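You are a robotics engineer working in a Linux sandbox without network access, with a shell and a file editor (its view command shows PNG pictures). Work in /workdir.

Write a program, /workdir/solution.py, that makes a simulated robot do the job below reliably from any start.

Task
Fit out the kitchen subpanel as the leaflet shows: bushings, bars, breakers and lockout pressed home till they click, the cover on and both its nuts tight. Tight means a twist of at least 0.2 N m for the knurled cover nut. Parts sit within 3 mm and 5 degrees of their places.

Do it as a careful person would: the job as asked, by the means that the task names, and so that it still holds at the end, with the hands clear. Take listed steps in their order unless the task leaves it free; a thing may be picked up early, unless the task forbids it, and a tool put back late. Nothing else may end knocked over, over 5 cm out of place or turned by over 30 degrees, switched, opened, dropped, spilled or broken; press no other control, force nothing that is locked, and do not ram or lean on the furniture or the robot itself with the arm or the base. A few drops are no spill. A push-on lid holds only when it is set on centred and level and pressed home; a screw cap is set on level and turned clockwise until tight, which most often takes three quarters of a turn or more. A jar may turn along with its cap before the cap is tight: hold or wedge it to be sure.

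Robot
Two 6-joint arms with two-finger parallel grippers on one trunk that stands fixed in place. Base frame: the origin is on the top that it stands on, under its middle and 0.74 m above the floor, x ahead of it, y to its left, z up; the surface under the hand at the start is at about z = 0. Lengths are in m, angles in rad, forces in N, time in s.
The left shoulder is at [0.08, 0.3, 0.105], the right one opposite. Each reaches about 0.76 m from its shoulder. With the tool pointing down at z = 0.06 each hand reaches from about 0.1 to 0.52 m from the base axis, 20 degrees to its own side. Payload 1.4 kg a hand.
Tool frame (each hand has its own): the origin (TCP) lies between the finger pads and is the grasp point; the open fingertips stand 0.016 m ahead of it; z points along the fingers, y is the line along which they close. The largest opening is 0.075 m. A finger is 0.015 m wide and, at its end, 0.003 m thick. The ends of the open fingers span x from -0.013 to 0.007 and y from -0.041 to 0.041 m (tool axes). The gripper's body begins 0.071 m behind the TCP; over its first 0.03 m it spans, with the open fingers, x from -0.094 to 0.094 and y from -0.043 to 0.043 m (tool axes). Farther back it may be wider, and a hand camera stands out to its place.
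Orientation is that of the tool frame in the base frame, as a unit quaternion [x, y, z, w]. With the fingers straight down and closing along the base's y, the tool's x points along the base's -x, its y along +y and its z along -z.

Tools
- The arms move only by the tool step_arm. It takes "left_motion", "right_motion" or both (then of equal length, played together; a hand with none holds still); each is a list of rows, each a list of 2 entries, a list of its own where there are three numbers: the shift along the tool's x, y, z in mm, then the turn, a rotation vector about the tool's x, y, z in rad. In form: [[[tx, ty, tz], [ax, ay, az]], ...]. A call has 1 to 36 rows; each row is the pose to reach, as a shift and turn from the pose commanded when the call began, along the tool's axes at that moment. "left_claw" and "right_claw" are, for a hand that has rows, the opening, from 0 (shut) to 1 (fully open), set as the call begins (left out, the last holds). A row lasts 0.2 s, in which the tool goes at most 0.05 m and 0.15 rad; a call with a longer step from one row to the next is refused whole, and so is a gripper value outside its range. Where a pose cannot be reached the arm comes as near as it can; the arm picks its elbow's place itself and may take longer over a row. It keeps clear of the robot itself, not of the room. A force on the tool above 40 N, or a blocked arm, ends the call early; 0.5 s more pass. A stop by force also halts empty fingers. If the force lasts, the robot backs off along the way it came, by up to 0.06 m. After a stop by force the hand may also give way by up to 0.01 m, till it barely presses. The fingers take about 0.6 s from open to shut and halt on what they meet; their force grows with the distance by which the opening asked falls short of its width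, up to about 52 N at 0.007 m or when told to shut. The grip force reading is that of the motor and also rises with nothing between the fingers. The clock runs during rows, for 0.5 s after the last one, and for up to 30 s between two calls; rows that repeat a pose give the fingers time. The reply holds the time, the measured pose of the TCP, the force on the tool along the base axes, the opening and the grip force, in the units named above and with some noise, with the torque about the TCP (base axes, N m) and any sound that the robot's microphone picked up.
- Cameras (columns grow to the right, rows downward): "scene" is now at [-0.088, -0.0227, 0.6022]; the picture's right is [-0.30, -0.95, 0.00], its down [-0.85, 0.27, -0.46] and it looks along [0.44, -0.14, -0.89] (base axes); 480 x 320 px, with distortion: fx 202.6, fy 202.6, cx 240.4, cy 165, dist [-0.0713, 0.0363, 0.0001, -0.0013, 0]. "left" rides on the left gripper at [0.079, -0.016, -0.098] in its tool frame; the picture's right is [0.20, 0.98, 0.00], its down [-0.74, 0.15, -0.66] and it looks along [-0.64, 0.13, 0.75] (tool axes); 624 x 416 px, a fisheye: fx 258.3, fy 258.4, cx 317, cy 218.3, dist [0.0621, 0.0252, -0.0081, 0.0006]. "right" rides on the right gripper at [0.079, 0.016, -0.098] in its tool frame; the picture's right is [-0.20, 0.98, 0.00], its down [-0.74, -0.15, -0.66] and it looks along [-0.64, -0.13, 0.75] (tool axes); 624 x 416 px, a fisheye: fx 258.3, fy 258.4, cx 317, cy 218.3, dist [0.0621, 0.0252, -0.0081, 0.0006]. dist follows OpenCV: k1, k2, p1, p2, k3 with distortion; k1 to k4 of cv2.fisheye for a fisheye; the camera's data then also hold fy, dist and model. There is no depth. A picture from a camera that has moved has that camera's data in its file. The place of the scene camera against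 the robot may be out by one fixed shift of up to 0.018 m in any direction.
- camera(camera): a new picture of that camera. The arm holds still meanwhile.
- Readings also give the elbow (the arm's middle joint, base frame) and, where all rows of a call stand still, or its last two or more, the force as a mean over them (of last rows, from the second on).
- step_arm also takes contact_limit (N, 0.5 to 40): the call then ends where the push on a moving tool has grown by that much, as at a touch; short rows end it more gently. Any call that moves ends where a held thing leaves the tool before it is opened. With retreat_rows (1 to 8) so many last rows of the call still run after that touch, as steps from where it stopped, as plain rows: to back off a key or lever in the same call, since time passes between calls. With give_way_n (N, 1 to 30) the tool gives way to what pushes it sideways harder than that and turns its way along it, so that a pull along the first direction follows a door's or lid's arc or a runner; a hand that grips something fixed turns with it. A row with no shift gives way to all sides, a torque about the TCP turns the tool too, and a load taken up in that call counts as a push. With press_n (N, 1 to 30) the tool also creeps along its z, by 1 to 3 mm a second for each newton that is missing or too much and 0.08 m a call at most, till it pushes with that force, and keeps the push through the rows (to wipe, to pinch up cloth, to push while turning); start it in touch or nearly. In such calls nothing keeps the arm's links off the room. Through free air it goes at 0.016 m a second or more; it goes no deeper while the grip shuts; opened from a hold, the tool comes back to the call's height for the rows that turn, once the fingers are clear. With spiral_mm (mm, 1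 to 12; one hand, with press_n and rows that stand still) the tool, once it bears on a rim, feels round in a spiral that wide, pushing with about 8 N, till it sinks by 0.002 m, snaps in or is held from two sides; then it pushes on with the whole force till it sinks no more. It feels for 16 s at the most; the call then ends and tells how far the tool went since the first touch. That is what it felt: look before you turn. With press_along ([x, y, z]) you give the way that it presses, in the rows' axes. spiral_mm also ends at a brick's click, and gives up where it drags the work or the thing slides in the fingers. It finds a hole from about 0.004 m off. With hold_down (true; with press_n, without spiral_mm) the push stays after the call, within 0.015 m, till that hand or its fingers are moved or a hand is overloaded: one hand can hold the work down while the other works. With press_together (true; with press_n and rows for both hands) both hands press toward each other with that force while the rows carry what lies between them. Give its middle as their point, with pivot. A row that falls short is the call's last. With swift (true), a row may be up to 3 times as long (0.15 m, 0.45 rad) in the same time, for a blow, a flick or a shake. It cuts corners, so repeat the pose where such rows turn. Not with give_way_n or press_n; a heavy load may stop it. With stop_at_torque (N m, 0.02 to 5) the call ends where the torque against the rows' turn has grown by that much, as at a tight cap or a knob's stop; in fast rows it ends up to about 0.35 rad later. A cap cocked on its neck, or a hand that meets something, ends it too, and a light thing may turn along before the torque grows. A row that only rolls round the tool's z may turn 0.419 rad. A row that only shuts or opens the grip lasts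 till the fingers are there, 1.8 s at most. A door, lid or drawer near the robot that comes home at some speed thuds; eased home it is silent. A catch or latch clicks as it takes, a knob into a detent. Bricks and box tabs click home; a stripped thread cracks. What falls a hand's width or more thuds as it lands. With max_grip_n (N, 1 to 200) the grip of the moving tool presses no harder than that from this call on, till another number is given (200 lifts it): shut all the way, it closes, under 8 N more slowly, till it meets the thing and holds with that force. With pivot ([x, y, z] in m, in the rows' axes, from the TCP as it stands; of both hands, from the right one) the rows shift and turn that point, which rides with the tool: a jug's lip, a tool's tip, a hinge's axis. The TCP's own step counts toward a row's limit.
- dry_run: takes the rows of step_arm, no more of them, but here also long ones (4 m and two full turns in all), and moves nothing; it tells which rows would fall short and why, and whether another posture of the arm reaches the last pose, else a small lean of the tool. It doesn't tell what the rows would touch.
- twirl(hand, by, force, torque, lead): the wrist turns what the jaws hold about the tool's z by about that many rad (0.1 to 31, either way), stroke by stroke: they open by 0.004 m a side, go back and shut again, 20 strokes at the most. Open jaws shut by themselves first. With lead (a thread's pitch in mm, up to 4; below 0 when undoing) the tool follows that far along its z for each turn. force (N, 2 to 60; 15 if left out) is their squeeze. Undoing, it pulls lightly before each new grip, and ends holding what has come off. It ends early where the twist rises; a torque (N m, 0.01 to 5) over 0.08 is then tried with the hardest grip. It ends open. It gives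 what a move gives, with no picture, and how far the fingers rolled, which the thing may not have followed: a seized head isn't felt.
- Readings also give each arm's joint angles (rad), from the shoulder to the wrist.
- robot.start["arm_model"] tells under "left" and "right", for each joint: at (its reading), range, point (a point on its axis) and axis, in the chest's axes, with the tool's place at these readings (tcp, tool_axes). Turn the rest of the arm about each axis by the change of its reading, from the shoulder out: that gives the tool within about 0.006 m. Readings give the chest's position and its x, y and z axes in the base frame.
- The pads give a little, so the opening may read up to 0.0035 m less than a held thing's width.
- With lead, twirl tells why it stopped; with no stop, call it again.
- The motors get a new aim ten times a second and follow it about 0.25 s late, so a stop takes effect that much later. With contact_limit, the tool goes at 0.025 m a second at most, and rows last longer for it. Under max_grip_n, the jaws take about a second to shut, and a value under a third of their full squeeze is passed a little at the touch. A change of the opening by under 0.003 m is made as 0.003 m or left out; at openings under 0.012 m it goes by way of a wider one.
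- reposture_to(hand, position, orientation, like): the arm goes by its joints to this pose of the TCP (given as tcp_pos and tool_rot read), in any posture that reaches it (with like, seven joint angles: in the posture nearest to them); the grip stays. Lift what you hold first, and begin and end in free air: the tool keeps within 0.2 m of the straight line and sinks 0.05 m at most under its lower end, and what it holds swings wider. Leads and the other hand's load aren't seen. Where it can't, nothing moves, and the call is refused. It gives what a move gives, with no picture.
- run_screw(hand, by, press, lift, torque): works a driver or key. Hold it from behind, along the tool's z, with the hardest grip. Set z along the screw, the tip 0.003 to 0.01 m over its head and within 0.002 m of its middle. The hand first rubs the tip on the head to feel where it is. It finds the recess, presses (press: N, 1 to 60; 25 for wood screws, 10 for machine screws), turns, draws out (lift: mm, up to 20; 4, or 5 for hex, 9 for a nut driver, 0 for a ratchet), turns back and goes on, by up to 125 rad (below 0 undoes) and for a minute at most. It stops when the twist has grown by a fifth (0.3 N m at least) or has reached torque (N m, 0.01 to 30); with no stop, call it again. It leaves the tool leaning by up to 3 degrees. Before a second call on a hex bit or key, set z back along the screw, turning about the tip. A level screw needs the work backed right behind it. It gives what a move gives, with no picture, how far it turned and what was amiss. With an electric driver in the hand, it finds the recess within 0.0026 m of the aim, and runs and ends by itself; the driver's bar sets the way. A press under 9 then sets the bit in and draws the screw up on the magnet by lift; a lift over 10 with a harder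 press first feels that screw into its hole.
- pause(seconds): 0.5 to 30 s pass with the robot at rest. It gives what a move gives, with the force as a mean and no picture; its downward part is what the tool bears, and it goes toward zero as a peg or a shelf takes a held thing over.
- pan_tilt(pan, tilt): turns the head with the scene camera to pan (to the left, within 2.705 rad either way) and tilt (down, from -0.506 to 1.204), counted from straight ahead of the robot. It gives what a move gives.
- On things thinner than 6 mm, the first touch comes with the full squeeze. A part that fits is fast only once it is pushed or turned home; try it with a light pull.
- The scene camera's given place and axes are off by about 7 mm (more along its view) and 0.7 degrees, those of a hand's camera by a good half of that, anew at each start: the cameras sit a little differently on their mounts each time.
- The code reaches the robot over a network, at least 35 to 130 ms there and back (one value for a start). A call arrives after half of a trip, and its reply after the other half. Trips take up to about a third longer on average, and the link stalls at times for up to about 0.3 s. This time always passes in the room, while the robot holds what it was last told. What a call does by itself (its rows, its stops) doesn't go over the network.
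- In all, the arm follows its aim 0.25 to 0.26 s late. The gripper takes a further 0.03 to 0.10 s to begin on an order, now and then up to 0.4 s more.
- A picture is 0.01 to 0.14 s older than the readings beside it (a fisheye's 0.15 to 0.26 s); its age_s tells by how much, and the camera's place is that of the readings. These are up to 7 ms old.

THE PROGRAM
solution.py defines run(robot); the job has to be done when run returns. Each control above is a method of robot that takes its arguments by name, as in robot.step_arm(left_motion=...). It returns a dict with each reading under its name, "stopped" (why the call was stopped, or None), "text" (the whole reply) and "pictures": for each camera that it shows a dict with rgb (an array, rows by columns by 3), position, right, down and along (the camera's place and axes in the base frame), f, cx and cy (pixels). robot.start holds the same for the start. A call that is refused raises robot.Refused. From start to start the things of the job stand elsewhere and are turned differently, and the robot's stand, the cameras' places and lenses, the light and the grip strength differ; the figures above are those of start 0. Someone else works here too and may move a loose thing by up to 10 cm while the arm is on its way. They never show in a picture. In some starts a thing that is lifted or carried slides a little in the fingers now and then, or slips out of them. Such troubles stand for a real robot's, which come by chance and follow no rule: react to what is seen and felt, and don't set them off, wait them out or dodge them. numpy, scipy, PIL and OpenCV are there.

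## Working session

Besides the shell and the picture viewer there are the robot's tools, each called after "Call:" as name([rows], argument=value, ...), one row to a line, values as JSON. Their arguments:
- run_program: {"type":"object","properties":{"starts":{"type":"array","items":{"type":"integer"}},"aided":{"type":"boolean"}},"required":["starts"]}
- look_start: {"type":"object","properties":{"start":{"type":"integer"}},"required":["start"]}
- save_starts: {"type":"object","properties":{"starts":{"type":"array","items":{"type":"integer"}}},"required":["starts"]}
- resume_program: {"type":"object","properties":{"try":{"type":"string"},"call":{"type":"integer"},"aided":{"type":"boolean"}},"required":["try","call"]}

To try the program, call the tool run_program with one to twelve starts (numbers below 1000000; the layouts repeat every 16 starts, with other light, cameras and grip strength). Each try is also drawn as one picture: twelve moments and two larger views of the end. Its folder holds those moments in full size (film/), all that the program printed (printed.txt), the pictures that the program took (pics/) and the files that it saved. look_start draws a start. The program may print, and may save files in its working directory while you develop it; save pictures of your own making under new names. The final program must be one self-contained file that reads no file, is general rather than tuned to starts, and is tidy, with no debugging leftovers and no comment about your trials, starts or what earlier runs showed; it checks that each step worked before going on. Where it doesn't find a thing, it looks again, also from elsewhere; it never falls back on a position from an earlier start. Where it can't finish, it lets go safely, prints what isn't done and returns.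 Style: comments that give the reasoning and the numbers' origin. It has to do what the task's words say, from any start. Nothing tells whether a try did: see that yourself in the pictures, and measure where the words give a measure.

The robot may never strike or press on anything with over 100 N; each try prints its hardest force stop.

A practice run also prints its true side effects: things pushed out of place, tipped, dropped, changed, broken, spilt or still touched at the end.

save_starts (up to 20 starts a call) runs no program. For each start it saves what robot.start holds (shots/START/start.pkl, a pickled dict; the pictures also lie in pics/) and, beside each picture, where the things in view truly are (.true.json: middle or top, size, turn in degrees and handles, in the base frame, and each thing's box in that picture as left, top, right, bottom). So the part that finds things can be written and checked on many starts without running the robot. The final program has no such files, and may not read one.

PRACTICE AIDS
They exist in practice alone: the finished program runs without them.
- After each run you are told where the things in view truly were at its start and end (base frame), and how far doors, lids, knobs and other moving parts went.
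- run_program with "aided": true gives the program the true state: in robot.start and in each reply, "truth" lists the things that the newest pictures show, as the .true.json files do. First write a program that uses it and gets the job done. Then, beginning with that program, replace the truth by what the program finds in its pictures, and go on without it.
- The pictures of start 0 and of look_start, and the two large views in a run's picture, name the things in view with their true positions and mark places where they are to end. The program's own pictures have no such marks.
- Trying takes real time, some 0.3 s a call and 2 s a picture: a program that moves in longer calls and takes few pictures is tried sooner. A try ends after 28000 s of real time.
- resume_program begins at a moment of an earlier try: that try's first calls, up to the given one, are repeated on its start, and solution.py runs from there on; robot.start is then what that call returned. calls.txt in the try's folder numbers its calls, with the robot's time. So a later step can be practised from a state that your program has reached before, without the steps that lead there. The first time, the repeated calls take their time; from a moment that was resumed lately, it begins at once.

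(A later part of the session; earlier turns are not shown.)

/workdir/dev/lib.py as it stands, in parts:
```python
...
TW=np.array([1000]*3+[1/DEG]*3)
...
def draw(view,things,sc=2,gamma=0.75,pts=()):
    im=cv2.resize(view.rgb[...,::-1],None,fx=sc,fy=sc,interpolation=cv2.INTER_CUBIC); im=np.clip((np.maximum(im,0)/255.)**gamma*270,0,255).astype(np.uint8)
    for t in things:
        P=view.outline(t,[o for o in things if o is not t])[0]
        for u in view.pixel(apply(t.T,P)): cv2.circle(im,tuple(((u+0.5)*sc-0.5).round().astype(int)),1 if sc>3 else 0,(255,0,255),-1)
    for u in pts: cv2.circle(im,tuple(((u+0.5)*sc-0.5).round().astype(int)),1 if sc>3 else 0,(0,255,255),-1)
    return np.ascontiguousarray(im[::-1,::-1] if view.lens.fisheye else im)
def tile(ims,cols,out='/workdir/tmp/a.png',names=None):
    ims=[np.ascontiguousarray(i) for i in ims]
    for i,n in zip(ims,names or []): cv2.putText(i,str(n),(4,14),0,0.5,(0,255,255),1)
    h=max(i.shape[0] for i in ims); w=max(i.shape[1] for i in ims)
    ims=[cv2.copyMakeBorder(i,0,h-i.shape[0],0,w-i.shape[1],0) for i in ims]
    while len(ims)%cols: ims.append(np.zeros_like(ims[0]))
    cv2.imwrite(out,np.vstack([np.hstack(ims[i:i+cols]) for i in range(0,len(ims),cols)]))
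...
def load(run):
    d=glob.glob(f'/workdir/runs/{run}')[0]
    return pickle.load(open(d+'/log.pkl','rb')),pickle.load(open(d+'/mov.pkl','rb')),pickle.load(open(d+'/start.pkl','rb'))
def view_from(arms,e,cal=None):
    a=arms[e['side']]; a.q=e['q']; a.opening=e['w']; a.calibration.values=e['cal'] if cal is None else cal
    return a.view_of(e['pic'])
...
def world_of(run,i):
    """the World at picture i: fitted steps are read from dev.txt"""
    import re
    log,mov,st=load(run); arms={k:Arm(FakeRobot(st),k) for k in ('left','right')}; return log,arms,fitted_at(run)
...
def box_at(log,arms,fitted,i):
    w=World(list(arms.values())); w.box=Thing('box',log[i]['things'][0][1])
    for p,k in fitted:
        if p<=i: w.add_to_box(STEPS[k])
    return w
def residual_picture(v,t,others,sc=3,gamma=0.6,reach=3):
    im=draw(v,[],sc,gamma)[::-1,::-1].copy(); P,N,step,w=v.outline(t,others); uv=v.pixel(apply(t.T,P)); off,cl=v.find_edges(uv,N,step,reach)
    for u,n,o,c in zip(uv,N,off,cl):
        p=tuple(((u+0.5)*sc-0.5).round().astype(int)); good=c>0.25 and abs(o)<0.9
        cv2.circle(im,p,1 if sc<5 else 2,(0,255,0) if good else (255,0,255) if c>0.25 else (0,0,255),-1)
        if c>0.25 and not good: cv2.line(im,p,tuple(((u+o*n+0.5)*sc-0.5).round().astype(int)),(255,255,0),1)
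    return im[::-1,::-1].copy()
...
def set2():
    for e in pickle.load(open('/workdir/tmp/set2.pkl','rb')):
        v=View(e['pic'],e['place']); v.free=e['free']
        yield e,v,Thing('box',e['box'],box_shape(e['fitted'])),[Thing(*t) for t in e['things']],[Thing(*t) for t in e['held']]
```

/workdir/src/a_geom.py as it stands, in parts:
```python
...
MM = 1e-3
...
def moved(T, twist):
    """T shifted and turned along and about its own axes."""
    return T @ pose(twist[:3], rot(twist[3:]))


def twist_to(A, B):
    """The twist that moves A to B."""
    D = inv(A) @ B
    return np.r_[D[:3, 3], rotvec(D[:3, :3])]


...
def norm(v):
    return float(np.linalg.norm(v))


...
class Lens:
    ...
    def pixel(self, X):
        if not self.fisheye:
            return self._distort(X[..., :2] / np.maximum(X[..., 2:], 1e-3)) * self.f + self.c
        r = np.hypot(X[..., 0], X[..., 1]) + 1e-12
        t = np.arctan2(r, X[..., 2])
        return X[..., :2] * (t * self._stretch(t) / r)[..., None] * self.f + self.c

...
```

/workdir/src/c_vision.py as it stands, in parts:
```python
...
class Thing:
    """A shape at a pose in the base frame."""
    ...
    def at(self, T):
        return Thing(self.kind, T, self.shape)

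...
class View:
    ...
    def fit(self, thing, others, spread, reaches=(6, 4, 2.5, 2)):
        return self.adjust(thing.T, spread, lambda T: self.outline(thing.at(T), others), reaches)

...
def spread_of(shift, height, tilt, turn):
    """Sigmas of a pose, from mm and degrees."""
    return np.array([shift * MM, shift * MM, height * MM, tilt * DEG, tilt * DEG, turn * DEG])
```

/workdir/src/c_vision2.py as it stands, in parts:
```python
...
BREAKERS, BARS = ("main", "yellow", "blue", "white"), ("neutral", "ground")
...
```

```bash
cd /workdir && python dev/sum.py 013_start14 243 378 | grep -v "box \|ckpt"; cat dev/show.py dev/t13.py dev/t17.py
```

```text
## 013_start14
[243s p42 m96] TROUBLE IN RECOVERY the way up or down is out of reach
[243s p42 m96] GAVE UP bushing
[243s p42 m96] ===== 4 neutral cpu 47
[249s p43 m98] see neutral 0.39 0.17 106 0.2 [16.7 -9.4 0.2 0. -0. 7. ]
[249s p43 m98] UNSEEN neutral
[251s p44 m99] see neutral 0.48 0.3 78 0.2 [ 21.8 -13.8 0.2 -0. 0. 8.3]
[251s p44 m99] pick left neutral 76 [ 21.8 -13.8 0.2 0. 0. 8.3] z -0.1 cost 1.53 lean 0.0 0.0
[253s p45 m100] see neutral 0.44 0.24 78 0.2 [ 0.8 -1.5 -0.5 0.1 0. -0.5]
[253s p45 m100] pick left neutral 76 [ 0.8 -1.5 -0.5 0. 0. -0.5] z -0.6 cost 1.51 lean 0.0 0.0
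[255s p46 m101] see neutral 0.45 0.22 80 0.16 [ 0.6 -4.8 -0.4 0.1 0.1 0.4]
[255s p46 m101] pick left neutral 21 [ 0.6 -4.8 -0.4 0. 0. 0.4] z -1.0 cost 1.51 lean 0.0 0.0
[262s p46 m106] bench 2.0 [ 2.6 -0.1 6.7]
[267s p46 m111] at grasp [-0.7 -0.2 0.1] [-1. 0.2 -1. ]
[269s p46 m112] gripped 0.0 10.4 [-0.2 -0.4 0.2] [-3.4 -0.3 -0.3]
[273s p46 m114] TROUBLE the fingers missed the neutral
[277s p48 m116] see neutral 0.43 0.2 86 0.23 [-4.9 7.7 -1.6 -0. -0.1 -9.2]
[277s p48 m116] see ground 0.25 0.93 55 0.39 [-13.1 -14.1 -0. -0. -0.5 -4.8]
[279s p49 m117] see neutral 0.48 0.29 76 0.21 [-2.6 -1.7 -1.1 -0.1 -0.1 3. ]
[279s p49 m117] see ground 0.16 0.98 43 0.38 [-16.3 -17.7 0.4 -0.4 -0.5 2.3]
[279s p49 m117] pick left neutral 76 [-2.6 -1.7 -1.1 0. 0. 3. ] z -1.7 cost 2.23 lean 0.0 0.0
[282s p50 m118] see neutral 0.45 0.27 81 0.16 [-0. -3.1 -1.8 -0.1 -0.1 1.7]
[282s p50 m118] pick left neutral 21 [-0. -3.1 -1.8 0. 0. 1.7] z -3.5 cost 2.23 lean 0.0 0.0
[288s p50 m124] at grasp [ 0.1 -0.3 -1.2] [-3.8 0.4 -0.5]
[289s p50 m125] gripped 0.0 10.4 [ 0.1 -0.2 -1.1] [ 0.3 -0.5 0. ]
[294s p50 m127] TROUBLE the fingers missed the neutral
[297s p52 m129] see neutral 0.43 0.27 76 0.23 [ 0. 5.8 -0.6 -0. -0. 0.4]
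[300s p53 m130] see neutral 0.47 0.28 76 0.21 [ 0.4 -1. -0.2 -0. -0. -0.2]
[300s p53 m130] pick left neutral 76 [ 0.4 -1. -0.2 0. 0. -0.2] z -4.2 cost 2.92 lean 0.0 0.0
[302s p54 m131] see neutral 0.41 0.15 107 0.16 [ 0.4 -2.4 -2.2 -0.3 -0.1 -3.1]
[302s p54 m131] UNSEEN neutral
[304s p55 m132] see neutral 0.45 0.26 77 0.2 [-0.1 0. -0.5 -0. -0. -1.4]
[304s p55 m132] pick left neutral 76 [-0.1 0. -0.5 0. 0. -1.4] z -4.7 cost 3.62 lean 0.0 0.0
[306s p56 m133] see neutral 0.45 0.28 72 0.16 [19.3 -6.9 4.7 -0. 0.2 8.4]
[306s p56 m133] pick left neutral 21 [19.3 -6.9 4.7 0. 0. 8.4] z 0.0 cost 3.62 lean 0.0 0.0
[308s p57 m134] see neutral 0.42 0.21 75 0.21 [-1.9 4.7 -0. -0. -0. 3.7]
[308s p57 m134] pick left neutral 76 [-1.9 4.7 -0. 0. 0. 3.7] z 0.0 cost 3.6 lean 0.0 0.0
[311s p58 m135] see neutral 0.44 0.24 77 0.16 [14.1 -4.3 -0.6 -0.1 0. 10.8]
[311s p58 m135] see nut 0.36 0.7 76 0.4 [-17.8 0.6 -4.2 -0.3 -0.3 0. ]
[311s p58 m135] pick left neutral 21 [14.1 -4.3 -0.6 0. 0. 10.8] z -0.6 cost 3.6 lean 0.0 0.0
[314s p59 m136] see neutral 0.49 0.28 82 0.18 [-0.7 -6.4 -1.5 -0.1 0.1 -0.6]
[314s p59 m136] see nut 0.0 0.34 66 0.42 [-2.5 -3.7 -0.3 -0.2 0.1 -0. ]
[314s p59 m136] pick left neutral 76 [-0.7 -6.4 -1.5 0. 0. -0.6] z -2.1 cost 2.83 lean 0.7 0.2
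[314s p59 m136] TROUBLE the neutral can't be made out
[318s p61 m138] new neutral [ 0.479 0.053 -0.005] 4
[318s p61 m138] new nut [ 0.512 0.047 -0.001] 0
[328s p62 m140] see nut -0.0 0.1 57 0.18 [-4.9 2.5 -0.2 -0.1 -0.1 -0. ]
[328s p62 m140] see ground 0.32 0.99 163 0.27 [-4.4 11.5 9.9 0.9 0.1 0.3]
[328s p62 m140] new nut [0.537 0.041 0.002] 0
[328s p62 m140] pick right neutral 76 [12.3 5.2 9.3 0. 0. -4.9] z 4.0 cost 1.05 lean 0.5 0.0
[331s p63 m141] see ground 0.32 0.99 163 0.27 [-5.1 12.9 11.6 1.5 0.6 0.2]
[331s p63 m141] pick right neutral 76 [ 0.3 -4.2 -1. 0. 0. 0.2] z 3.0 cost 0.86 lean 0.6 0.0
[334s p64 m142] see ground 0.05 0.87 58 0.25 [-9.1 16.3 10. 0.1 0.2 2.2]
[334s p64 m142] pick right neutral 21 [-1.2 -0.3 0.6 0. 0. -0. ] z 3.7 cost 0.86 lean 0.6 0.0
[343s p64 m149] bench 0.9 [6.7 3.6 4.2]
[348s p64 m154] at grasp [-0.2 1.2 1.1] [2.1 1.5 1.2]
[350s p64 m155] gripped 8.6 10.4 [-0. 0.7 0.7] [-4.7 -3.7 -0.8]
[350s p65 m155] hold 0.76 99 [ 0.1 -0.1 0.6 0.1 -0.4 -0.1]
[358s p66 m157] held 636 0.87 [ 0.1 -0.2 0.1] 0.87 [ 0.1 -0.1 0.1] 8.6
[358s p66 m157] align neutral 14 [-2.1 -5.4 0.4 -1.1 -0.2 -0.4]
[362s p67 m161] held 636 0.85 [ 0.1 -0.1 0.1] 0.85 [ 0.1 -0.1 0. ] 8.6
[362s p67 m161] align neutral 14 [ 0.2 -0.4 -0.2 0. 0.2 0.1]
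[365s p67 m162] lowered [-0.5 0.2 3.2 0.5 0.2 0.3] [-1. -0.7 9.5]
[367s p67 m163] press 14 [-0.8 -4.7 34.8] [ 1.2 -1.4 14.6] 8.6
[369s p67 m164] press 21 [-1.5 -4.7 32.5] [-2.2 -7.8 22. ] 8.6
[371s p67 m165] note right None ['heard: snap']
[371s p67 m165] press 30 [-3.1 -5.7 28.5] [ -4.7 -10. 30.6] 8.6
[378s p68 m169] check 0.79 87 [ 0.3 -1. -0.1 -3.2 -0. -0.4]
[378s p68 m169] DONE neutral in place 1
[378s p68 m169] ===== 5 ground cpu 59
import sys,cv2,numpy as np,pickle
# show.py log out cols scale crop(x0,y0,x1,y1 in upright picture) idx...
log=pickle.load(open(sys.argv[1],'rb')); out=sys.argv[2]; cols=int(sys.argv[3]); sc=float(sys.argv[4]); x0,y0,x1,y1=map(int,sys.argv[5].split(','))
ims=[]
for i in map(int,sys.argv[6:]):
    e=log[i]; im=e['pic']['rgb'][...,::-1]
    if e['pic']['model']=='fisheye': im=im[::-1,::-1]
    im=cv2.resize(im[y0:y1,x0:x1],None,fx=sc,fy=sc,interpolation=cv2.INTER_CUBIC if sc>1 else cv2.INTER_AREA)
    cv2.putText(im,f"{i} {e['name']}",(4,14),0,0.5,(0,255,255),1); ims.append(im)
h=max(i.shape[0] for i in ims); w=max(i.shape[1] for i in ims)
ims=[cv2.copyMakeBorder(i,0,h-i.shape[0],0,w-i.shape[1],0) for i in ims]
while len(ims)%cols: ims.append(np.zeros_like(ims[0]))
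cv2.imwrite(out,np.vstack([np.hstack(ims[i:i+cols]) for i in range(0,len(ims),cols)]))
exec(open('/workdir/dev/lib.py').read())
ims=[]
for run,i,kind in [a.split(':') for a in sys.argv[1:]]:
    i=int(i); log,arms,fitted=world_of(run,i); e=log[i]; v=view_from(arms,e); a=arms[e['side']]
    things=[Thing(*t) for t in e['things']]; t=min((t for t in things if t.kind==kind),key=lambda t:norm(t.middle-a.T[:3,3])); others=[o for o in things if o is not t]
    mark,f=Finder(v).refind(t,others); print(run,i,kind,'outline',len(v.outline(t,others)[0]),'mark',round(mark,2),f and (round(f.share,2),f.count,(twist_to(t.T,f.T)*TW).round(1)))
    sc=5; im=residual_picture(v,t.at(f.T) if f else t,others,sc,0.7)[::-1,::-1]; c=(v.pixel(t.middle)*sc).astype(int); ims.append(im[max(0,c[1]-330):c[1]+330,max(0,c[0]-160):c[0]+160][::-1,::-1])
tile(ims,6)
from lib import *
ims=[]
for run,i,kind in [a.split(':') for a in sys.argv[2:]]:
    i=int(i); log,arms,fitted=world_of(run,i); e=log[i]; v=view_from(arms,e); a=arms[e['side']]
    things=[Thing(*t) for t in e['things']]+([Thing(e['held'][0],a.T@e['held'][1])] if e['held'] else []); t=min((t for t in things if t.kind==kind),key=lambda t:norm(t.middle-a.T[:3,3]))
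    sc=int(sys.argv[1]); im=draw(v,[],sc,0.8)[::-1,::-1]; c=(v.pixel(t.middle)*sc).astype(int); ims.append(im[max(0,c[1]-330):c[1]+330,max(0,c[0]-170):c[0]+170][::-1,::-1])
tile(ims,5)
```

```bash
cd /workdir && python dev/show.py runs/013_start4/log.pkl tmp/a.png 3 1.6 130,60,490,380 49 51 52 54 55 56 && python dev/show.py runs/013_start14/log.pkl tmp/b.png 3 0.9 0,0,624,416 42 43 45 61 63 64; python dev/sum.py 013_start14 0 75 | grep -E "new|see|survey" | cut -c1-150
```

```text
[46s p8 m11] new yellow [ 0.441 -0.502 -0.003] 13
[46s p8 m11] new yellow [ 0.352 -0.612 -0.001] -27
[46s p8 m11] new yellow [ 0.317 -0.536 -0. ] 7
[46s p8 m11] new blue [ 0.342 -0.47 -0.002] -6
[46s p8 m11] new bushing [ 0.244 -0.558 -0.003] 0
[46s p8 m11] new lockout [ 0.155 -0.582 0.001] -69
[46s p8 m11] new white [ 0.449 -0.604 -0.001] -13
[46s p8 m11] survey right [-0.84 1.21 -1.08 0.05 -0.03 -0.11] missing ['blue', 'bushing', 'ground', 'cover', 'main', 'neutral', 'nut']
[51s p9 m12] new blue [ 0.38 -0.413 -0.003] -14
[51s p9 m12] new bushing [ 0.191 -0.498 -0.001] 0
[51s p9 m12] new bushing [ 0.293 -0.388 -0.002] 0
[51s p9 m12] new main [ 0.465 -0.322 -0.001] 13
[51s p9 m12] survey right [-0.83 1.43 -1.33 -0.11 -0.01 -0.13] missing ['bushing', 'ground', 'cover', 'neutral', 'nut']
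[55s p10 m13] survey right [-0.85 0.96 -0.77 0.21 -0.03 -0.1 ] missing ['bushing', 'ground', 'cover', 'neutral', 'nut']
[58s p11 m14] survey right [-0.62 1.38 -1.27 -0.12 -0.01 -0.89] missing ['bushing', 'ground', 'cover', 'neutral', 'nut']
[64s p12 m15] new ground [ 0.553 0.162 -0.001] -35
[64s p12 m15] new cover [0.336 0.175 0.004] -12
[64s p12 m15] new neutral [ 0.338 0.292 -0. ] -107
[64s p12 m15] new nut [ 0.541 0.039 -0.001] 0
[64s p12 m15] survey right [ 1.1 0.96 -0.77 0.21 -0.03 -0.1 ] missing ['bushing', 'nut']
[68s p13 m16] new bushing [ 0.155 -0.31 -0.003] 0
[68s p13 m16] survey right [ 1.09 1.38 -1.27 -0.12 -0.01 -0.89] missing ['nut']
[72s p14 m17] see cover 0.05 1.0 46 0.25 [ 0.1 0.1 -3. 0.2 -0.2 0.5]
[72s p14 m17] new nut [ 0.627 0.013 -0.001] 0
[72s p14 m17] survey right [ 0.59 0.88 -0.63 0.14 -0.02 -0.88] missing []
```

View /workdir/tmp/a.png

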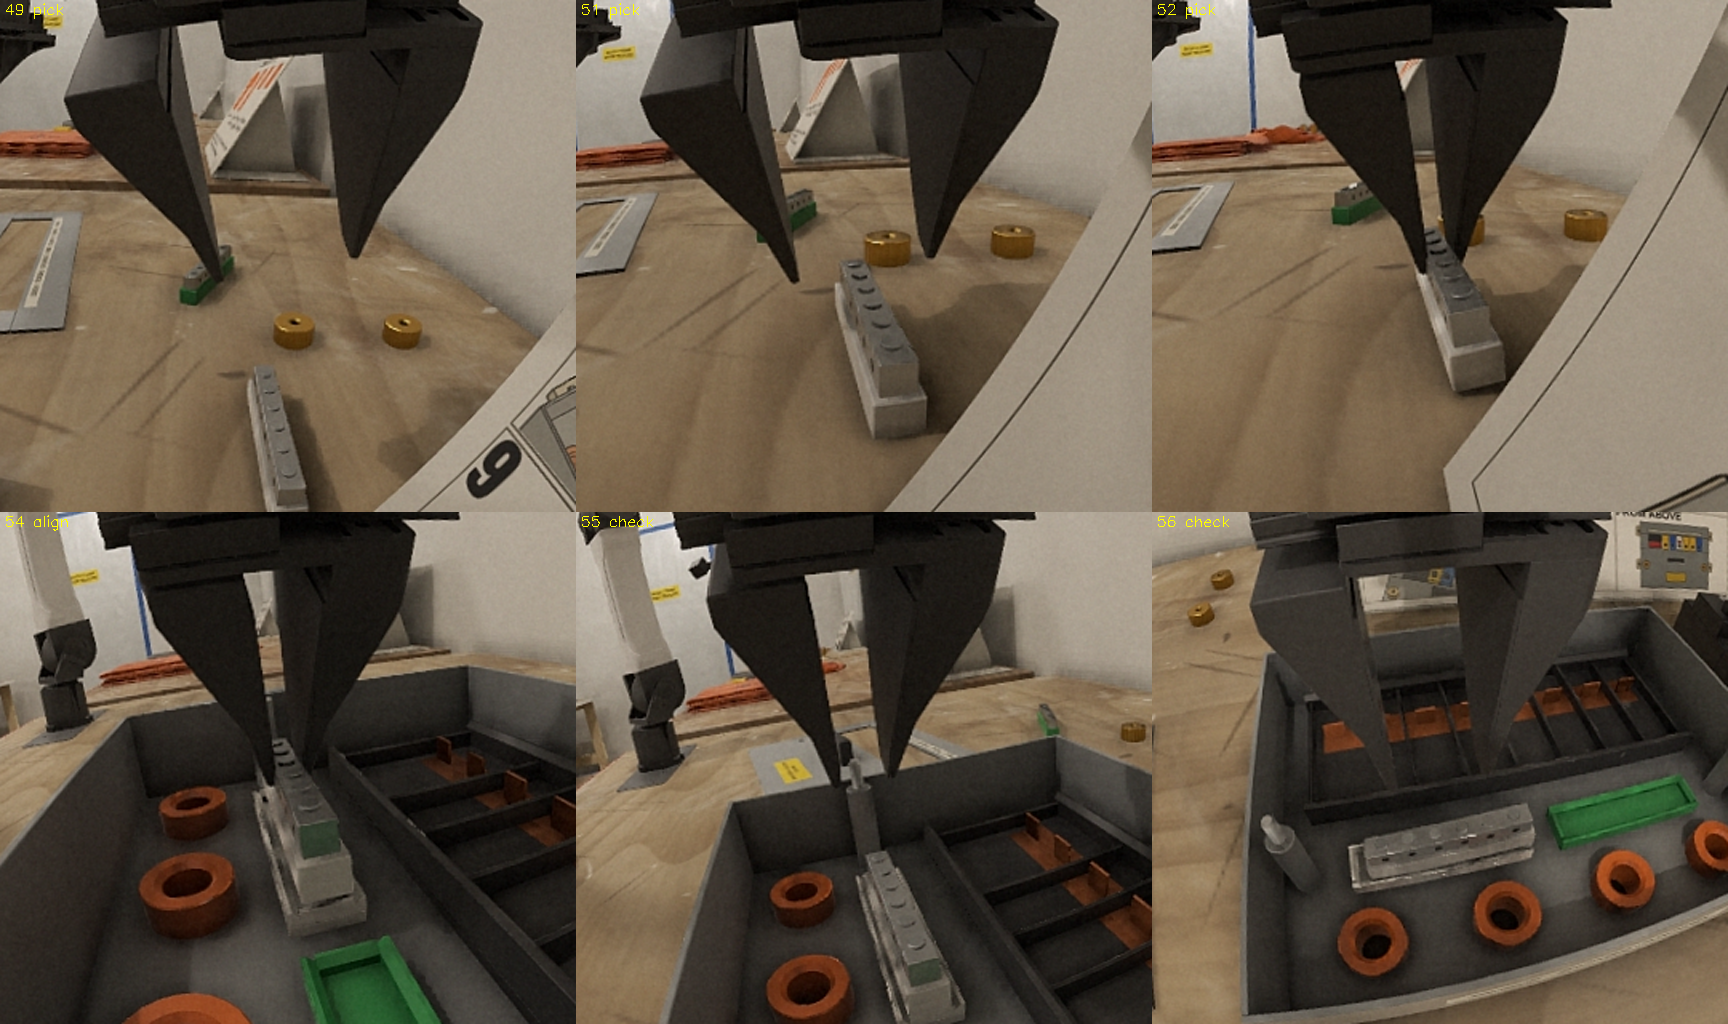

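View /workdir/tmp/b.png

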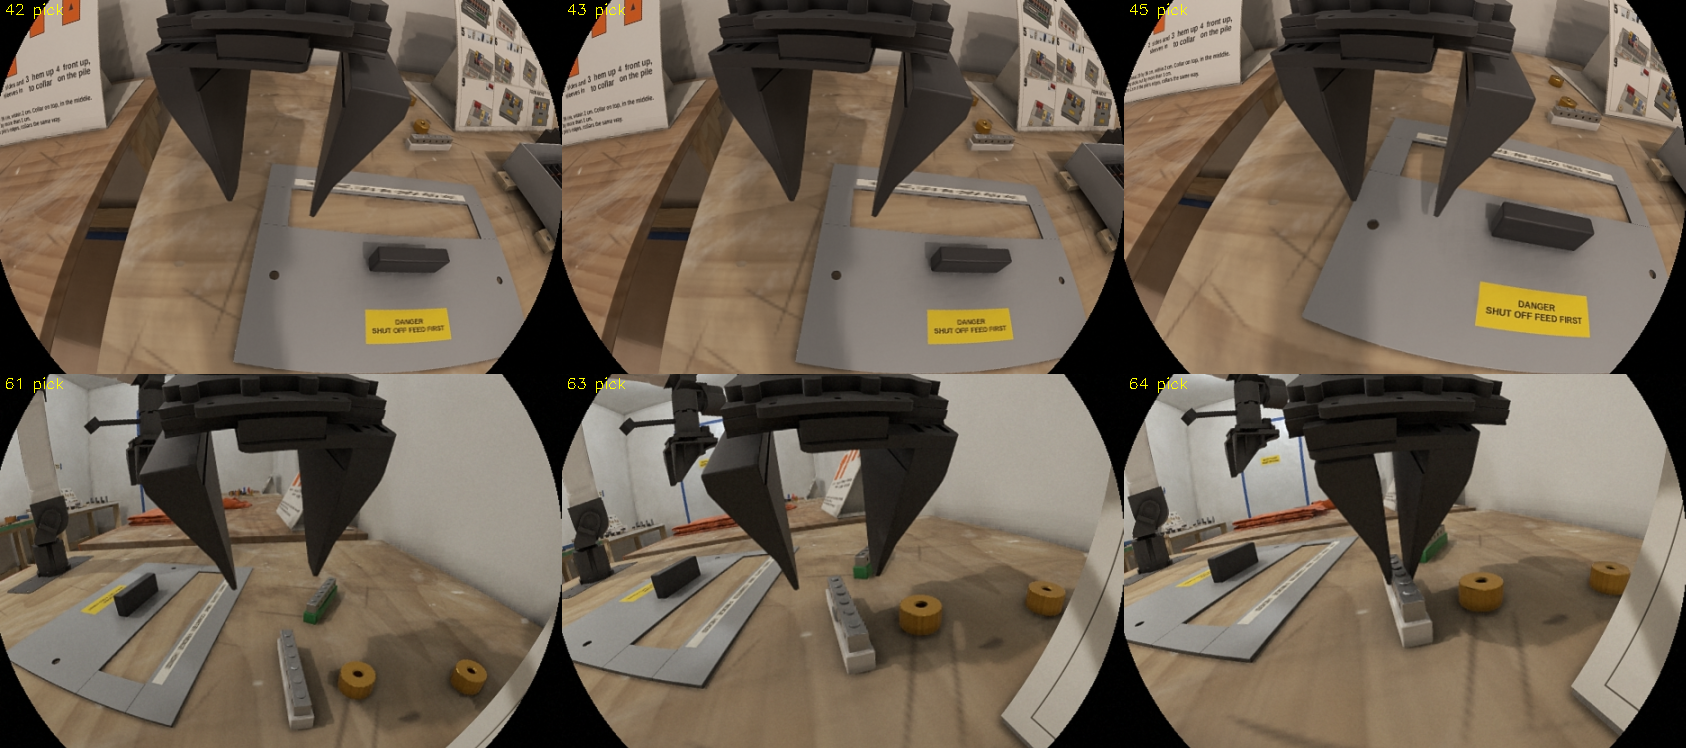

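```bash
cd /workdir && cat > dev/t21.py <<'EOF'
from lib import *
# t21.py run:idx:kind ... : multi-start fits of a loose or held part
ims=[]
for run,i,kind in [a.split(':') for a in sys.argv[1:]]:
    i=int(i); log,arms,fitted=world_of(run,i); e=log[i]; v=view_from(arms,e); a=arms[e['side']]
    w=box_at(log,arms,fitted,i)
    things=[w.box]+[Thing(*t) for t in e['things'][1:]]+([Thing(e['held'][0],a.T@e['held'][1])] if e['held'] else [])
    t=min((t for t in things if t.kind==kind),key=lambda t:norm(t.middle-a.T[:3,3])); others=[o for o in things if o is not t]
    res=[]
    for y in range(-9,10,3):
        for z in (-4,0,4):
            f=v.fit(t.at(moved(t.T,np.array([0,y*MM,z*MM,0,0,0]))),others,spread_of(6,5,1,5),(5,3,2,2)); res.append(f)
    res.sort(key=lambda f:-f.share); seen=[]
    for f in res:
        d=twist_to(t.T,f.T)*TW
        if all(norm((d-s)[:3])>1.5 for s in seen) and len(seen)<4: seen.append(d); print(run,i,round(f.share,2),f.count,d.round(1),'z',round(f.T[2,3]*1000,1))
    sc=5; c=(v.pixel(t.middle)*sc).astype(int)
    for T in (t.T,res[0].T):
        im=residual_picture(v,t.at(T),others,sc,0.7)[::-1,::-1]; ims.append(im[max(0,c[1]-330):c[1]+290,max(0,c[0]-150):c[0]+150][::-1,::-1])
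tile(ims,6)
EOF
cd dev && python t21.py 013_start4:51:neutral 013_start4:52:neutral 013_start4:54:neutral
```

```text
013_start4 51 0.71 162 [ -0.2 -10.6   8.1   0.5   0.3   0.2] z -1.4
013_start4 51 0.67 163 [ 0.4 -8.7  4.7 -1.6  0.6  0.4] z -4.8
013_start4 51 0.65 161 [-0.1 -6.9  7.8 -1.3  0.5 -0.2] z -1.7
013_start4 51 0.62 163 [ 2.8  7.3 -9.4  1.4 -1.2  0.8] z -18.9
013_start4 52 0.76 105 [ 0.8 -7.3 -0.9 -0.9 -0.9 -0.6] z -0.2
013_start4 52 0.75 79 [ 0.4  5.   2.5  0.4  0.1 -0. ] z 3.1
013_start4 52 0.68 76 [ 0.1  1.4  4.6 -0.2 -0.5 -0.4] z 5.2
013_start4 52 0.64 118 [ 1.7 -3.2 -6.8 -0.6  1.  -0.2] z -6.0
013_start4 54 0.9 56 [  0.  -10.    0.7  -0.    0.1  -0.7] z 31.2
013_start4 54 0.8 63 [ -1.4 -11.4   1.7   0.2   0.2   0.8] z 32.2
013_start4 54 0.8 54 [-0.3  4.6  1.3 -0.3  0.2  1.3] z 31.8
013_start4 54 0.77 60 [-1.1  3.5 -2.2 -0.1 -0.   0.1] z 28.4
```

View /workdir/tmp/a.png

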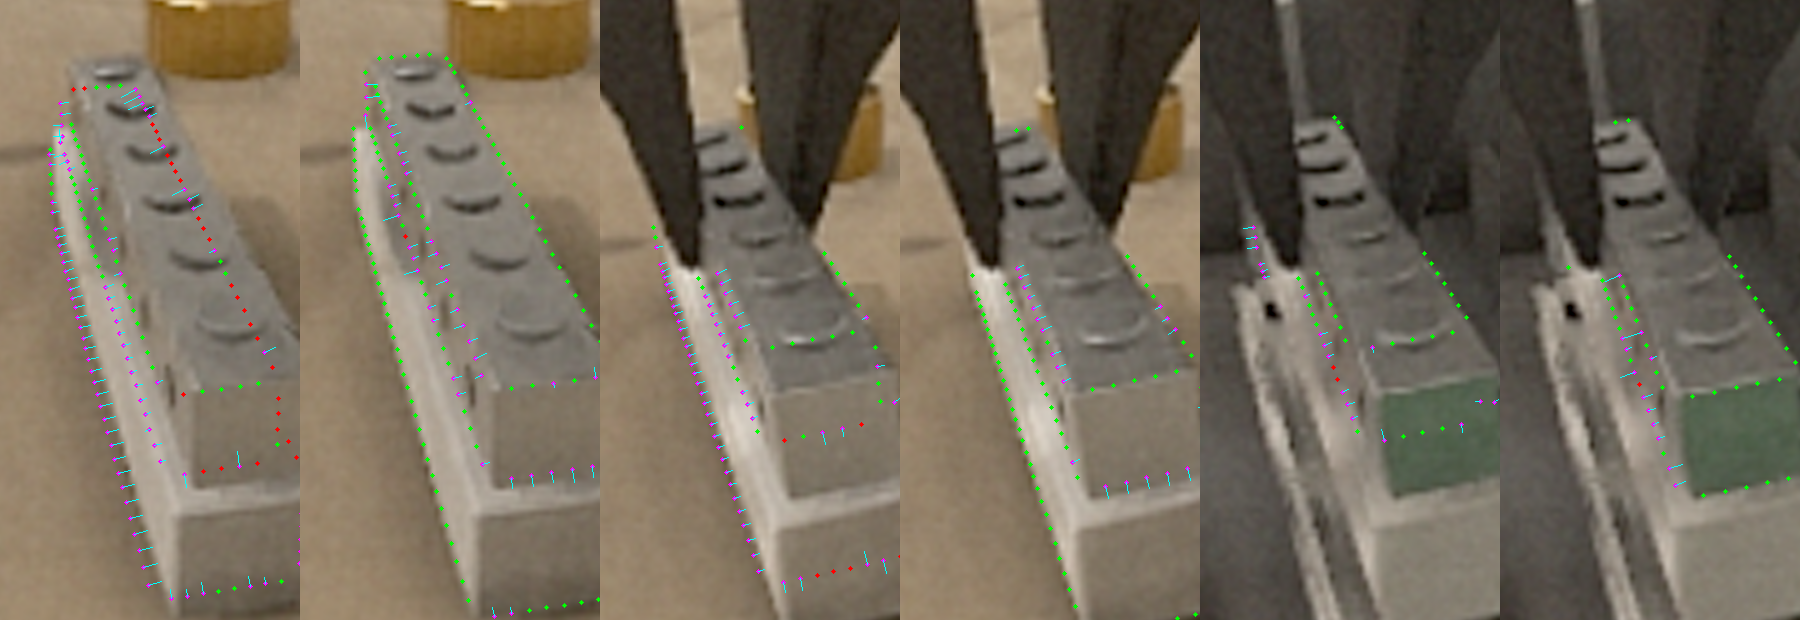

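```bash
cd /workdir && python - <<'EOF'
import json
for t in json.load(open('shots/0/pics/000_scene.true.json'))['things']:
    if 'bar' in t['name'] or 'nut' in t['name'] or 'bush' in t['name']: print({k:v for k,v in t.items() if k!='box'})
EOF
cat dev/fitgeo2.py | head -60; cat dev/mkset2.py; ls runs
```

```text
{'name': 'cable bushing', 'centre': [0.182, -0.287, 0.011], 'size': [0.03, 0.03, 0.021], 'yaw': -65.0, 'tilt': 0, 'foot_top_z': [0.0, 0.021]}
{'name': 'cable bushing', 'centre': [0.152, -0.374, 0.011], 'size': [0.03, 0.03, 0.021], 'yaw': -94.0, 'tilt': 0, 'foot_top_z': [0.0, 0.021]}
{'name': 'cable bushing', 'centre': [0.175, -0.453, 0.011], 'size': [0.03, 0.03, 0.021], 'yaw': -76.0, 'tilt': 0, 'foot_top_z': [0.0, 0.021]}
{'name': 'cable bushing', 'centre': [0.244, -0.588, 0.011], 'size': [0.03, 0.03, 0.021], 'yaw': -120.0, 'tilt': 0, 'foot_top_z': [0.0, 0.021]}
{'name': 'white neutral bar', 'centre': [0.464, 0.069, 0.011], 'size': [0.08, 0.014, 0.022], 'yaw': -77.0, 'tilt': 0, 'foot_top_z': [0.0, 0.022]}
{'name': 'green ground bar', 'centre': [0.568, 0.144, 0.011], 'size': [0.08, 0.014, 0.022], 'yaw': -119.0, 'tilt': 0, 'foot_top_z': [0.0, 0.022]}
{'name': 'knurled cover nut', 'centre': [0.58, 0.051, 0.007], 'size': [0.026, 0.026, 0.014], 'yaw': -98.0, 'tilt': 0, 'foot_top_z': [0.0, 0.014]}
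{'name': 'knurled cover nut', 'centre': [0.652, 0.069, 0.007], 'size': [0.026, 0.026, 0.014], 'yaw': -125.0, 'tilt': 0, 'foot_top_z': [0.0, 0.014]}
import os; os.environ['OMP_NUM_THREADS']='1'
src=open('/workdir/dev/fitgeo.py').read().replace("if __name__=='__main__':","if False:"); exec(src)
import scipy.sparse as sp
OB[-1][1]+=0.006
G.update(ch_x0=-14,ch_x1=-2,w_x0=24,w_x1=72,s_x0=76,s_x1=86,c_hole_x=-27)
if os.path.exists('/workdir/tmp/geo.pkl') and len(sys.argv)>1:
    G0,OB,CT,X=pickle.load(open('/workdir/tmp/geo.pkl','rb')); G.update(G0); exec(sys.argv[1])
obs,_=pickle.load(open('/workdir/tmp/tracks.pkl','rb')); obs=obs[good[obs[:,1].astype(int)]]
ids,pi=np.unique(obs[:,1].astype(int),return_inverse=True); ci=obs[:,0].astype(int); uvs=obs[:,2:]
if len(X)!=len(ids): X=X[ids]
keys=list(G); n=len(log); m=len(OB); NY=6*n+3*m+len(keys); lens=Lens(log[0]['pic'])
imgs=[e['pic']['rgb'].astype(np.float32) for e in log]
T0=np.array([[t['centre'][0],t['centre'][1],(t['yaw']+90)*DEG] for t in truth])
for it,reach in enumerate((5,4,3,3,2,2,2,2) if len(sys.argv)<2 else (3,3,2,2,2)):
    S=solids(G); SH={k:Shape(v) for k,v in S.items()}
    dS={}
    for j,key in enumerate(keys):
        G2=dict(G);G2[key]+=0.01;S2=solids(G2)
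        for k in S:
            if any(np.abs(a[2]-b[2]).max()+np.abs(a[3]-b[3]).max()>0 for a,b in zip(S[k],S2[k])): dS.setdefault(k,[]).append((j,Shape(S2[k],counts=SH[k].counts)))
    H=np.zeros((NY,NY));g=np.zeros(NY);stat={}
    for i in range(n):
        scene=[(SH[o[0]],inv(CT[i])@flat(*o[1:])) for o in OB]
        for k,o in enumerate(OB):
            Tc=scene[k][1]
            if norm(Tc[:3,3])>(0.42 if o[0] in('box','cover') else 0.36): continue
            v=visible(lens,free[log[i]['side']],scene,k)
            if len(v['P'])<8: continue
            Xc=apply(Tc,v['P']);uv=lens.pixel(Xc);off,w=find_edges(imgs[i],uv,v['N'],v['diff'],reach)
            A=np.einsum('na,nak->nk',v['N'],lens.slope(Xc));J=np.zeros((len(A),NY))
            J[:,6*i:6*i+6]=-np.c_[A,np.cross(Xc,A)];Ao=A@Tc[:3,:3]
            J[:,6*n+3*k:6*n+3*k+3]=np.c_[(A@CT[i][:3,:3].T)[:,:2],np.cross(v['P'],Ao)[:,2]]
            eye=inv(Tc)[:3,3]
            for j,s2 in dS[o[0]]: J[:,6*n+3*m+j]=((s2.edges(eye)[0][v['idx']]-v['P'])*Ao).sum(1)/0.01
            ww=w*v['w']/(1+(off/(0.25*reach))**2)**2/0.5**2
            H+=(J*ww[:,None]).T@J;g+=J.T@(ww*off);stat.setdefault(o[0],[]).append(np.where(w>0,off,9))
    # tracks
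    CTa=np.array(CT);Xc=np.einsum('nij,ni->nj',CTa[ci,:3,:3],X[pi]-CTa[ci,:3,3]);r=uvs-lens.pixel(Xc);D=lens.slope(Xc);w=np.sqrt(1/(1+(r**2).sum(1)/0.5**2))/0.3
    Jc=-np.concatenate([D,np.cross(Xc[:,None],D)],2)*w[:,None,None];JX=np.einsum('nak,njk->naj',D,CTa[ci,:3,:3])*w[:,None,None];rw=(r*w[:,None]).ravel()
    rows=np.arange(2*len(r)).reshape(-1,2,1)
    Jc=sp.csr_matrix((Jc.ravel(),((rows+np.zeros(6,int)).ravel(),((ci[:,None]*6+np.arange(6))[:,None]+np.zeros((1,2,1),int)).ravel())),shape=(2*len(r),NY))
    V=np.zeros((len(X),3,3));np.add.at(V,pi,np.einsum('nai,naj->nij',JX,JX));V+=np.eye(3)*10
    JX=sp.csr_matrix((JX.ravel(),((rows+np.zeros(3,int)).ravel(),((pi[:,None]*3+np.arange(3))[:,None]+np.zeros((1,2,1),int)).ravel())),shape=(2*len(r),3*len(X)))
    gx=JX.T@rw;wz=(np.abs(X[:,2])<0.0025)/(1+(X[:,2]/0.001)**2)/0.001**2;V[:,2,2]+=wz;gx[2::3]-=wz*X[:,2]
    Vi=sp.block_diag(list(np.linalg.inv(V)),format='csr');W=(Jc.T@JX)
    H+=(Jc.T@Jc-W@Vi@W.T).toarray();g+=Jc.T@rw-W@(Vi@gx)
    pr=np.r_[np.tile([1/0.01]*3+[1/0.05]*3,n),np.full(3*m,1/0.02),np.full(len(keys),1/1.5)]**2;H+=np.diag(pr)
    for k in range(len(truth)):
        a=6*n+3*k;wt=1/np.array([0.0003,0.0003,0.3*DEG])**2;H[a:a+3,a:a+3]+=np.diag(wt);g[a:a+3]+=wt*(T0[k]-OB[k][1:])
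    d=np.linalg.solve(H,g);X=X+(Vi@(gx-W.T@d)).reshape(-1,3)
    CT=[moved(T,d[6*i:6*i+6]) for i,T in enumerate(CT)]
    for k in range(m): OB[k][1:]=list(np.array(OB[k][1:])+d[6*n+3*k:6*n+3*k+3])
    for j,key in enumerate(keys): G[key]+=d[6*n+3*m+j]
    print(it,{k:(len(np.concatenate(v)),round(float((np.abs(np.concatenate(v))<0.7).mean()),2)) for k,v in stat.items()},flush=True)
sd=np.sqrt(np.diag(np.linalg.inv(H)))[6*n+3*m:]
print(', '.join(f'{k}={G[k]:.1f}'+('?' if s>0.3 else '') for k,s in zip(keys,sd)))
print([(o[0],((np.array(o[1:])-T0[k])*[1000,1000,1/DEG]).round(1).tolist()) for k,o in enumerate(OB[:-2])],OB[-2:])
pickle.dump((G,OB,CT,X),open('/workdir/tmp/geo.pkl','wb'))
SH={k:Shape(v) for k,v in solids(G).items()}
cv2.imwrite('/workdir/tmp/a.png',np.vstack([np.hstack([overlay(i,SH,3,c) for i,c in r]) for r in (((2,(200,150,510,370)),(33,(150,196,460,416))),((36,(150,196,460,416)),(38,(150,196,460,416))))]))
# pictures of the right hand with the box and the part at work, refitted
exec(open('/workdir/dev/lib.py').read())
out=[]
for run in sys.argv[1:]:
    log,arms,fitted=world_of(run,0)
    for i,e in enumerate(log):
        if e['name']=='cal' or not e['things']: continue
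        v=view_from(arms,e); a=arms[e['side']]; w=box_at(log,arms,fitted,i+(e['name']=='check'))
        things=[Thing(*t) for t in e['things'][1:]]
        held=[Thing(e['held'][0],a.T@e['held'][1])] if e['held'] else []
        out.append(dict(run=run,i=i,name=e['name'],pic=e['pic'],place=v.place,free=v.free,box=w.box.T,fitted=[k for p,k in fitted if p<=i+(e['name']=='check')],things=[(t.kind,t.T) for t in things],held=[(t.kind,t.T) for t in held],tcp=a.T))
pickle.dump(out,open('/workdir/tmp/set2.pkl','wb')); print(len(out))
002_start1
003_start0
004_start0
005_start0
006_start0
007_start12
007_start3
007_start6
007_start7
008_start3
008_start7
009_start10
009_start7
009_start9
010_start10
010_start7
010_start9
011_start7
012_start7
013_start14
013_start4
013_start5
```

```bash
cd /workdir && python dev/mkset2.py 009_start10 009_start7 009_start9 010_start10 010_start7 010_start9 013_start14 013_start4 013_start5 && cat > dev/t22.py <<'EOF'
from lib import *
ims=[];names=[]
for e,v,box,things,held in set2():
    for t in things+held:
        if t.kind in BARS and norm(t.middle-e['tcp'][:3,3])<0.045 and e['name']=='pick' and t not in held:
            sc=5; im=draw(v,[],sc,0.7)[::-1,::-1]; c=(v.pixel(t.middle)*sc).astype(int)
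            ims.append(im[max(0,c[1]-330):c[1]+250,max(0,c[0]-150):c[0]+150][::-1,::-1]); names.append(f"{e['run']}:{e['i']}")
print(names)
tile(ims[:24:2],6,names=names[:24:2])
EOF
cd dev && python t22.py
```

```text
Traceback (most recent call last):
  File "/workdir/dev/mkset2.py", line 8, in <module>
    v=view_from(arms,e); a=arms[e['side']]; w=box_at(log,arms,fitted,i+(e['name']=='check'))
                                              ~~~~~~^^^^^^^^^^^^^^^^^^^^^^^^^^^^^^^^^^^^^^^^
  File "<string>", line 61, in box_at
IndexError: list index out of range
python3.13: can't open file '/workdir/dev/t22.py': [Errno 2] No such file or directory
```

```bash
cd /workdir && python dev/mkset2.py 010_start10 010_start7 010_start9 013_start14 013_start4 013_start5; cat > dev/t22.py <<'EOF'
from lib import *
ims=[];names=[]
for e,v,box,things,held in set2():
    for t in things+held:
        if t.kind in BARS and norm(t.middle-e['tcp'][:3,3])<0.06 and e['name']=='pick' and t not in held:
            sc=5; im=draw(v,[],sc,0.7)[::-1,::-1]; c=(v.pixel(t.middle)*sc).astype(int)
            ims.append(im[max(0,c[1]-330):c[1]+250,max(0,c[0]-150):c[0]+150][::-1,::-1]); names.append(f"{e['run'][1:3]}_{e['run'][9:]}:{e['i']}")
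print(names)
tile(ims[:24:2],6,names=names[:24:2])
EOF
cd dev && python t22.py
```

```text
['10_7:52', '10_7:120', '10_9:60', '10_9:68', '10_9:72', '10_10:38', '10_10:40', '09_10:37', '09_10:39']Traceback (most recent call last):
  File "/workdir/dev/mkset2.py", line 8, in <module>
    v=view_from(arms,e); a=arms[e['side']]; w=box_at(log,arms,fitted,i+(e['name']=='check'))
                                              ~~~~~~^^^^^^^^^^^^^^^^^^^^^^^^^^^^^^^^^^^^^^^^
  File "<string>", line 61, in box_at
IndexError: list index out of range
```

```bash
cd /workdir && for r in 010_start10 010_start7 010_start9 013_start14; do grep "=====" runs/$r/dev.txt | awk '{printf "%s:%s ", $5, $6}'; echo; done
```

```text
0:bushing 1:bushing 2:bushing 3:bushing 4:neutral 5:ground 6:main 7:yellow 8:blue 9:white 10:yellow 11:yellow 12:blue 13:cover 
0:bushing 1:bushing 2:bushing 3:bushing 4:neutral 5:ground 6:main 7:yellow 8:blue 9:white 10:yellow 11:yellow 12:blue 13:cover 14:nut 
0:bushing 1:bushing 2:bushing 3:bushing 4:neutral 5:ground 6:main 7:yellow 8:blue 9:white 10:yellow 11:yellow 12:blue 13:cover 14:nut 
0:bushing 1:bushing 2:bushing 3:bushing 4:neutral 5:ground 6:main 7:yellow 8:blue 9:white 10:yellow 11:yellow 12:blue 13:cover 14:nut 15:nut 16:lockout 
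```

```bash
cd /workdir && sed -i "s/w.box=Thing('box',log\[i\]\['things'\]\[0\]\[1\])/w.box=Thing('box',log[min(i,len(log)-1)]['things'][0][1])/" dev/lib.py && python dev/mkset2.py 010_start10 010_start7 010_start9 013_start14 013_start4 013_start5 && cd dev && sed -i 's/ims\[:24:2\]/ims[-12:]/; s/names\[:24:2\]/names[-12:]/' t22.py && python t22.py
```

```text
751
['10_10:38', '10_10:40', '10_7:52', '10_7:120', '10_9:60', '10_9:68', '10_9:72', '13_14:45', '13_14:49', '13_14:53', '13_14:55', '13_14:57', '13_14:63', '13_14:69', '13_14:73', '13_4:51', '13_4:60', '13_4:75', '13_4:79', '13_4:83', '13_4:87', '13_5:41', '13_5:47', '13_5:51']
```

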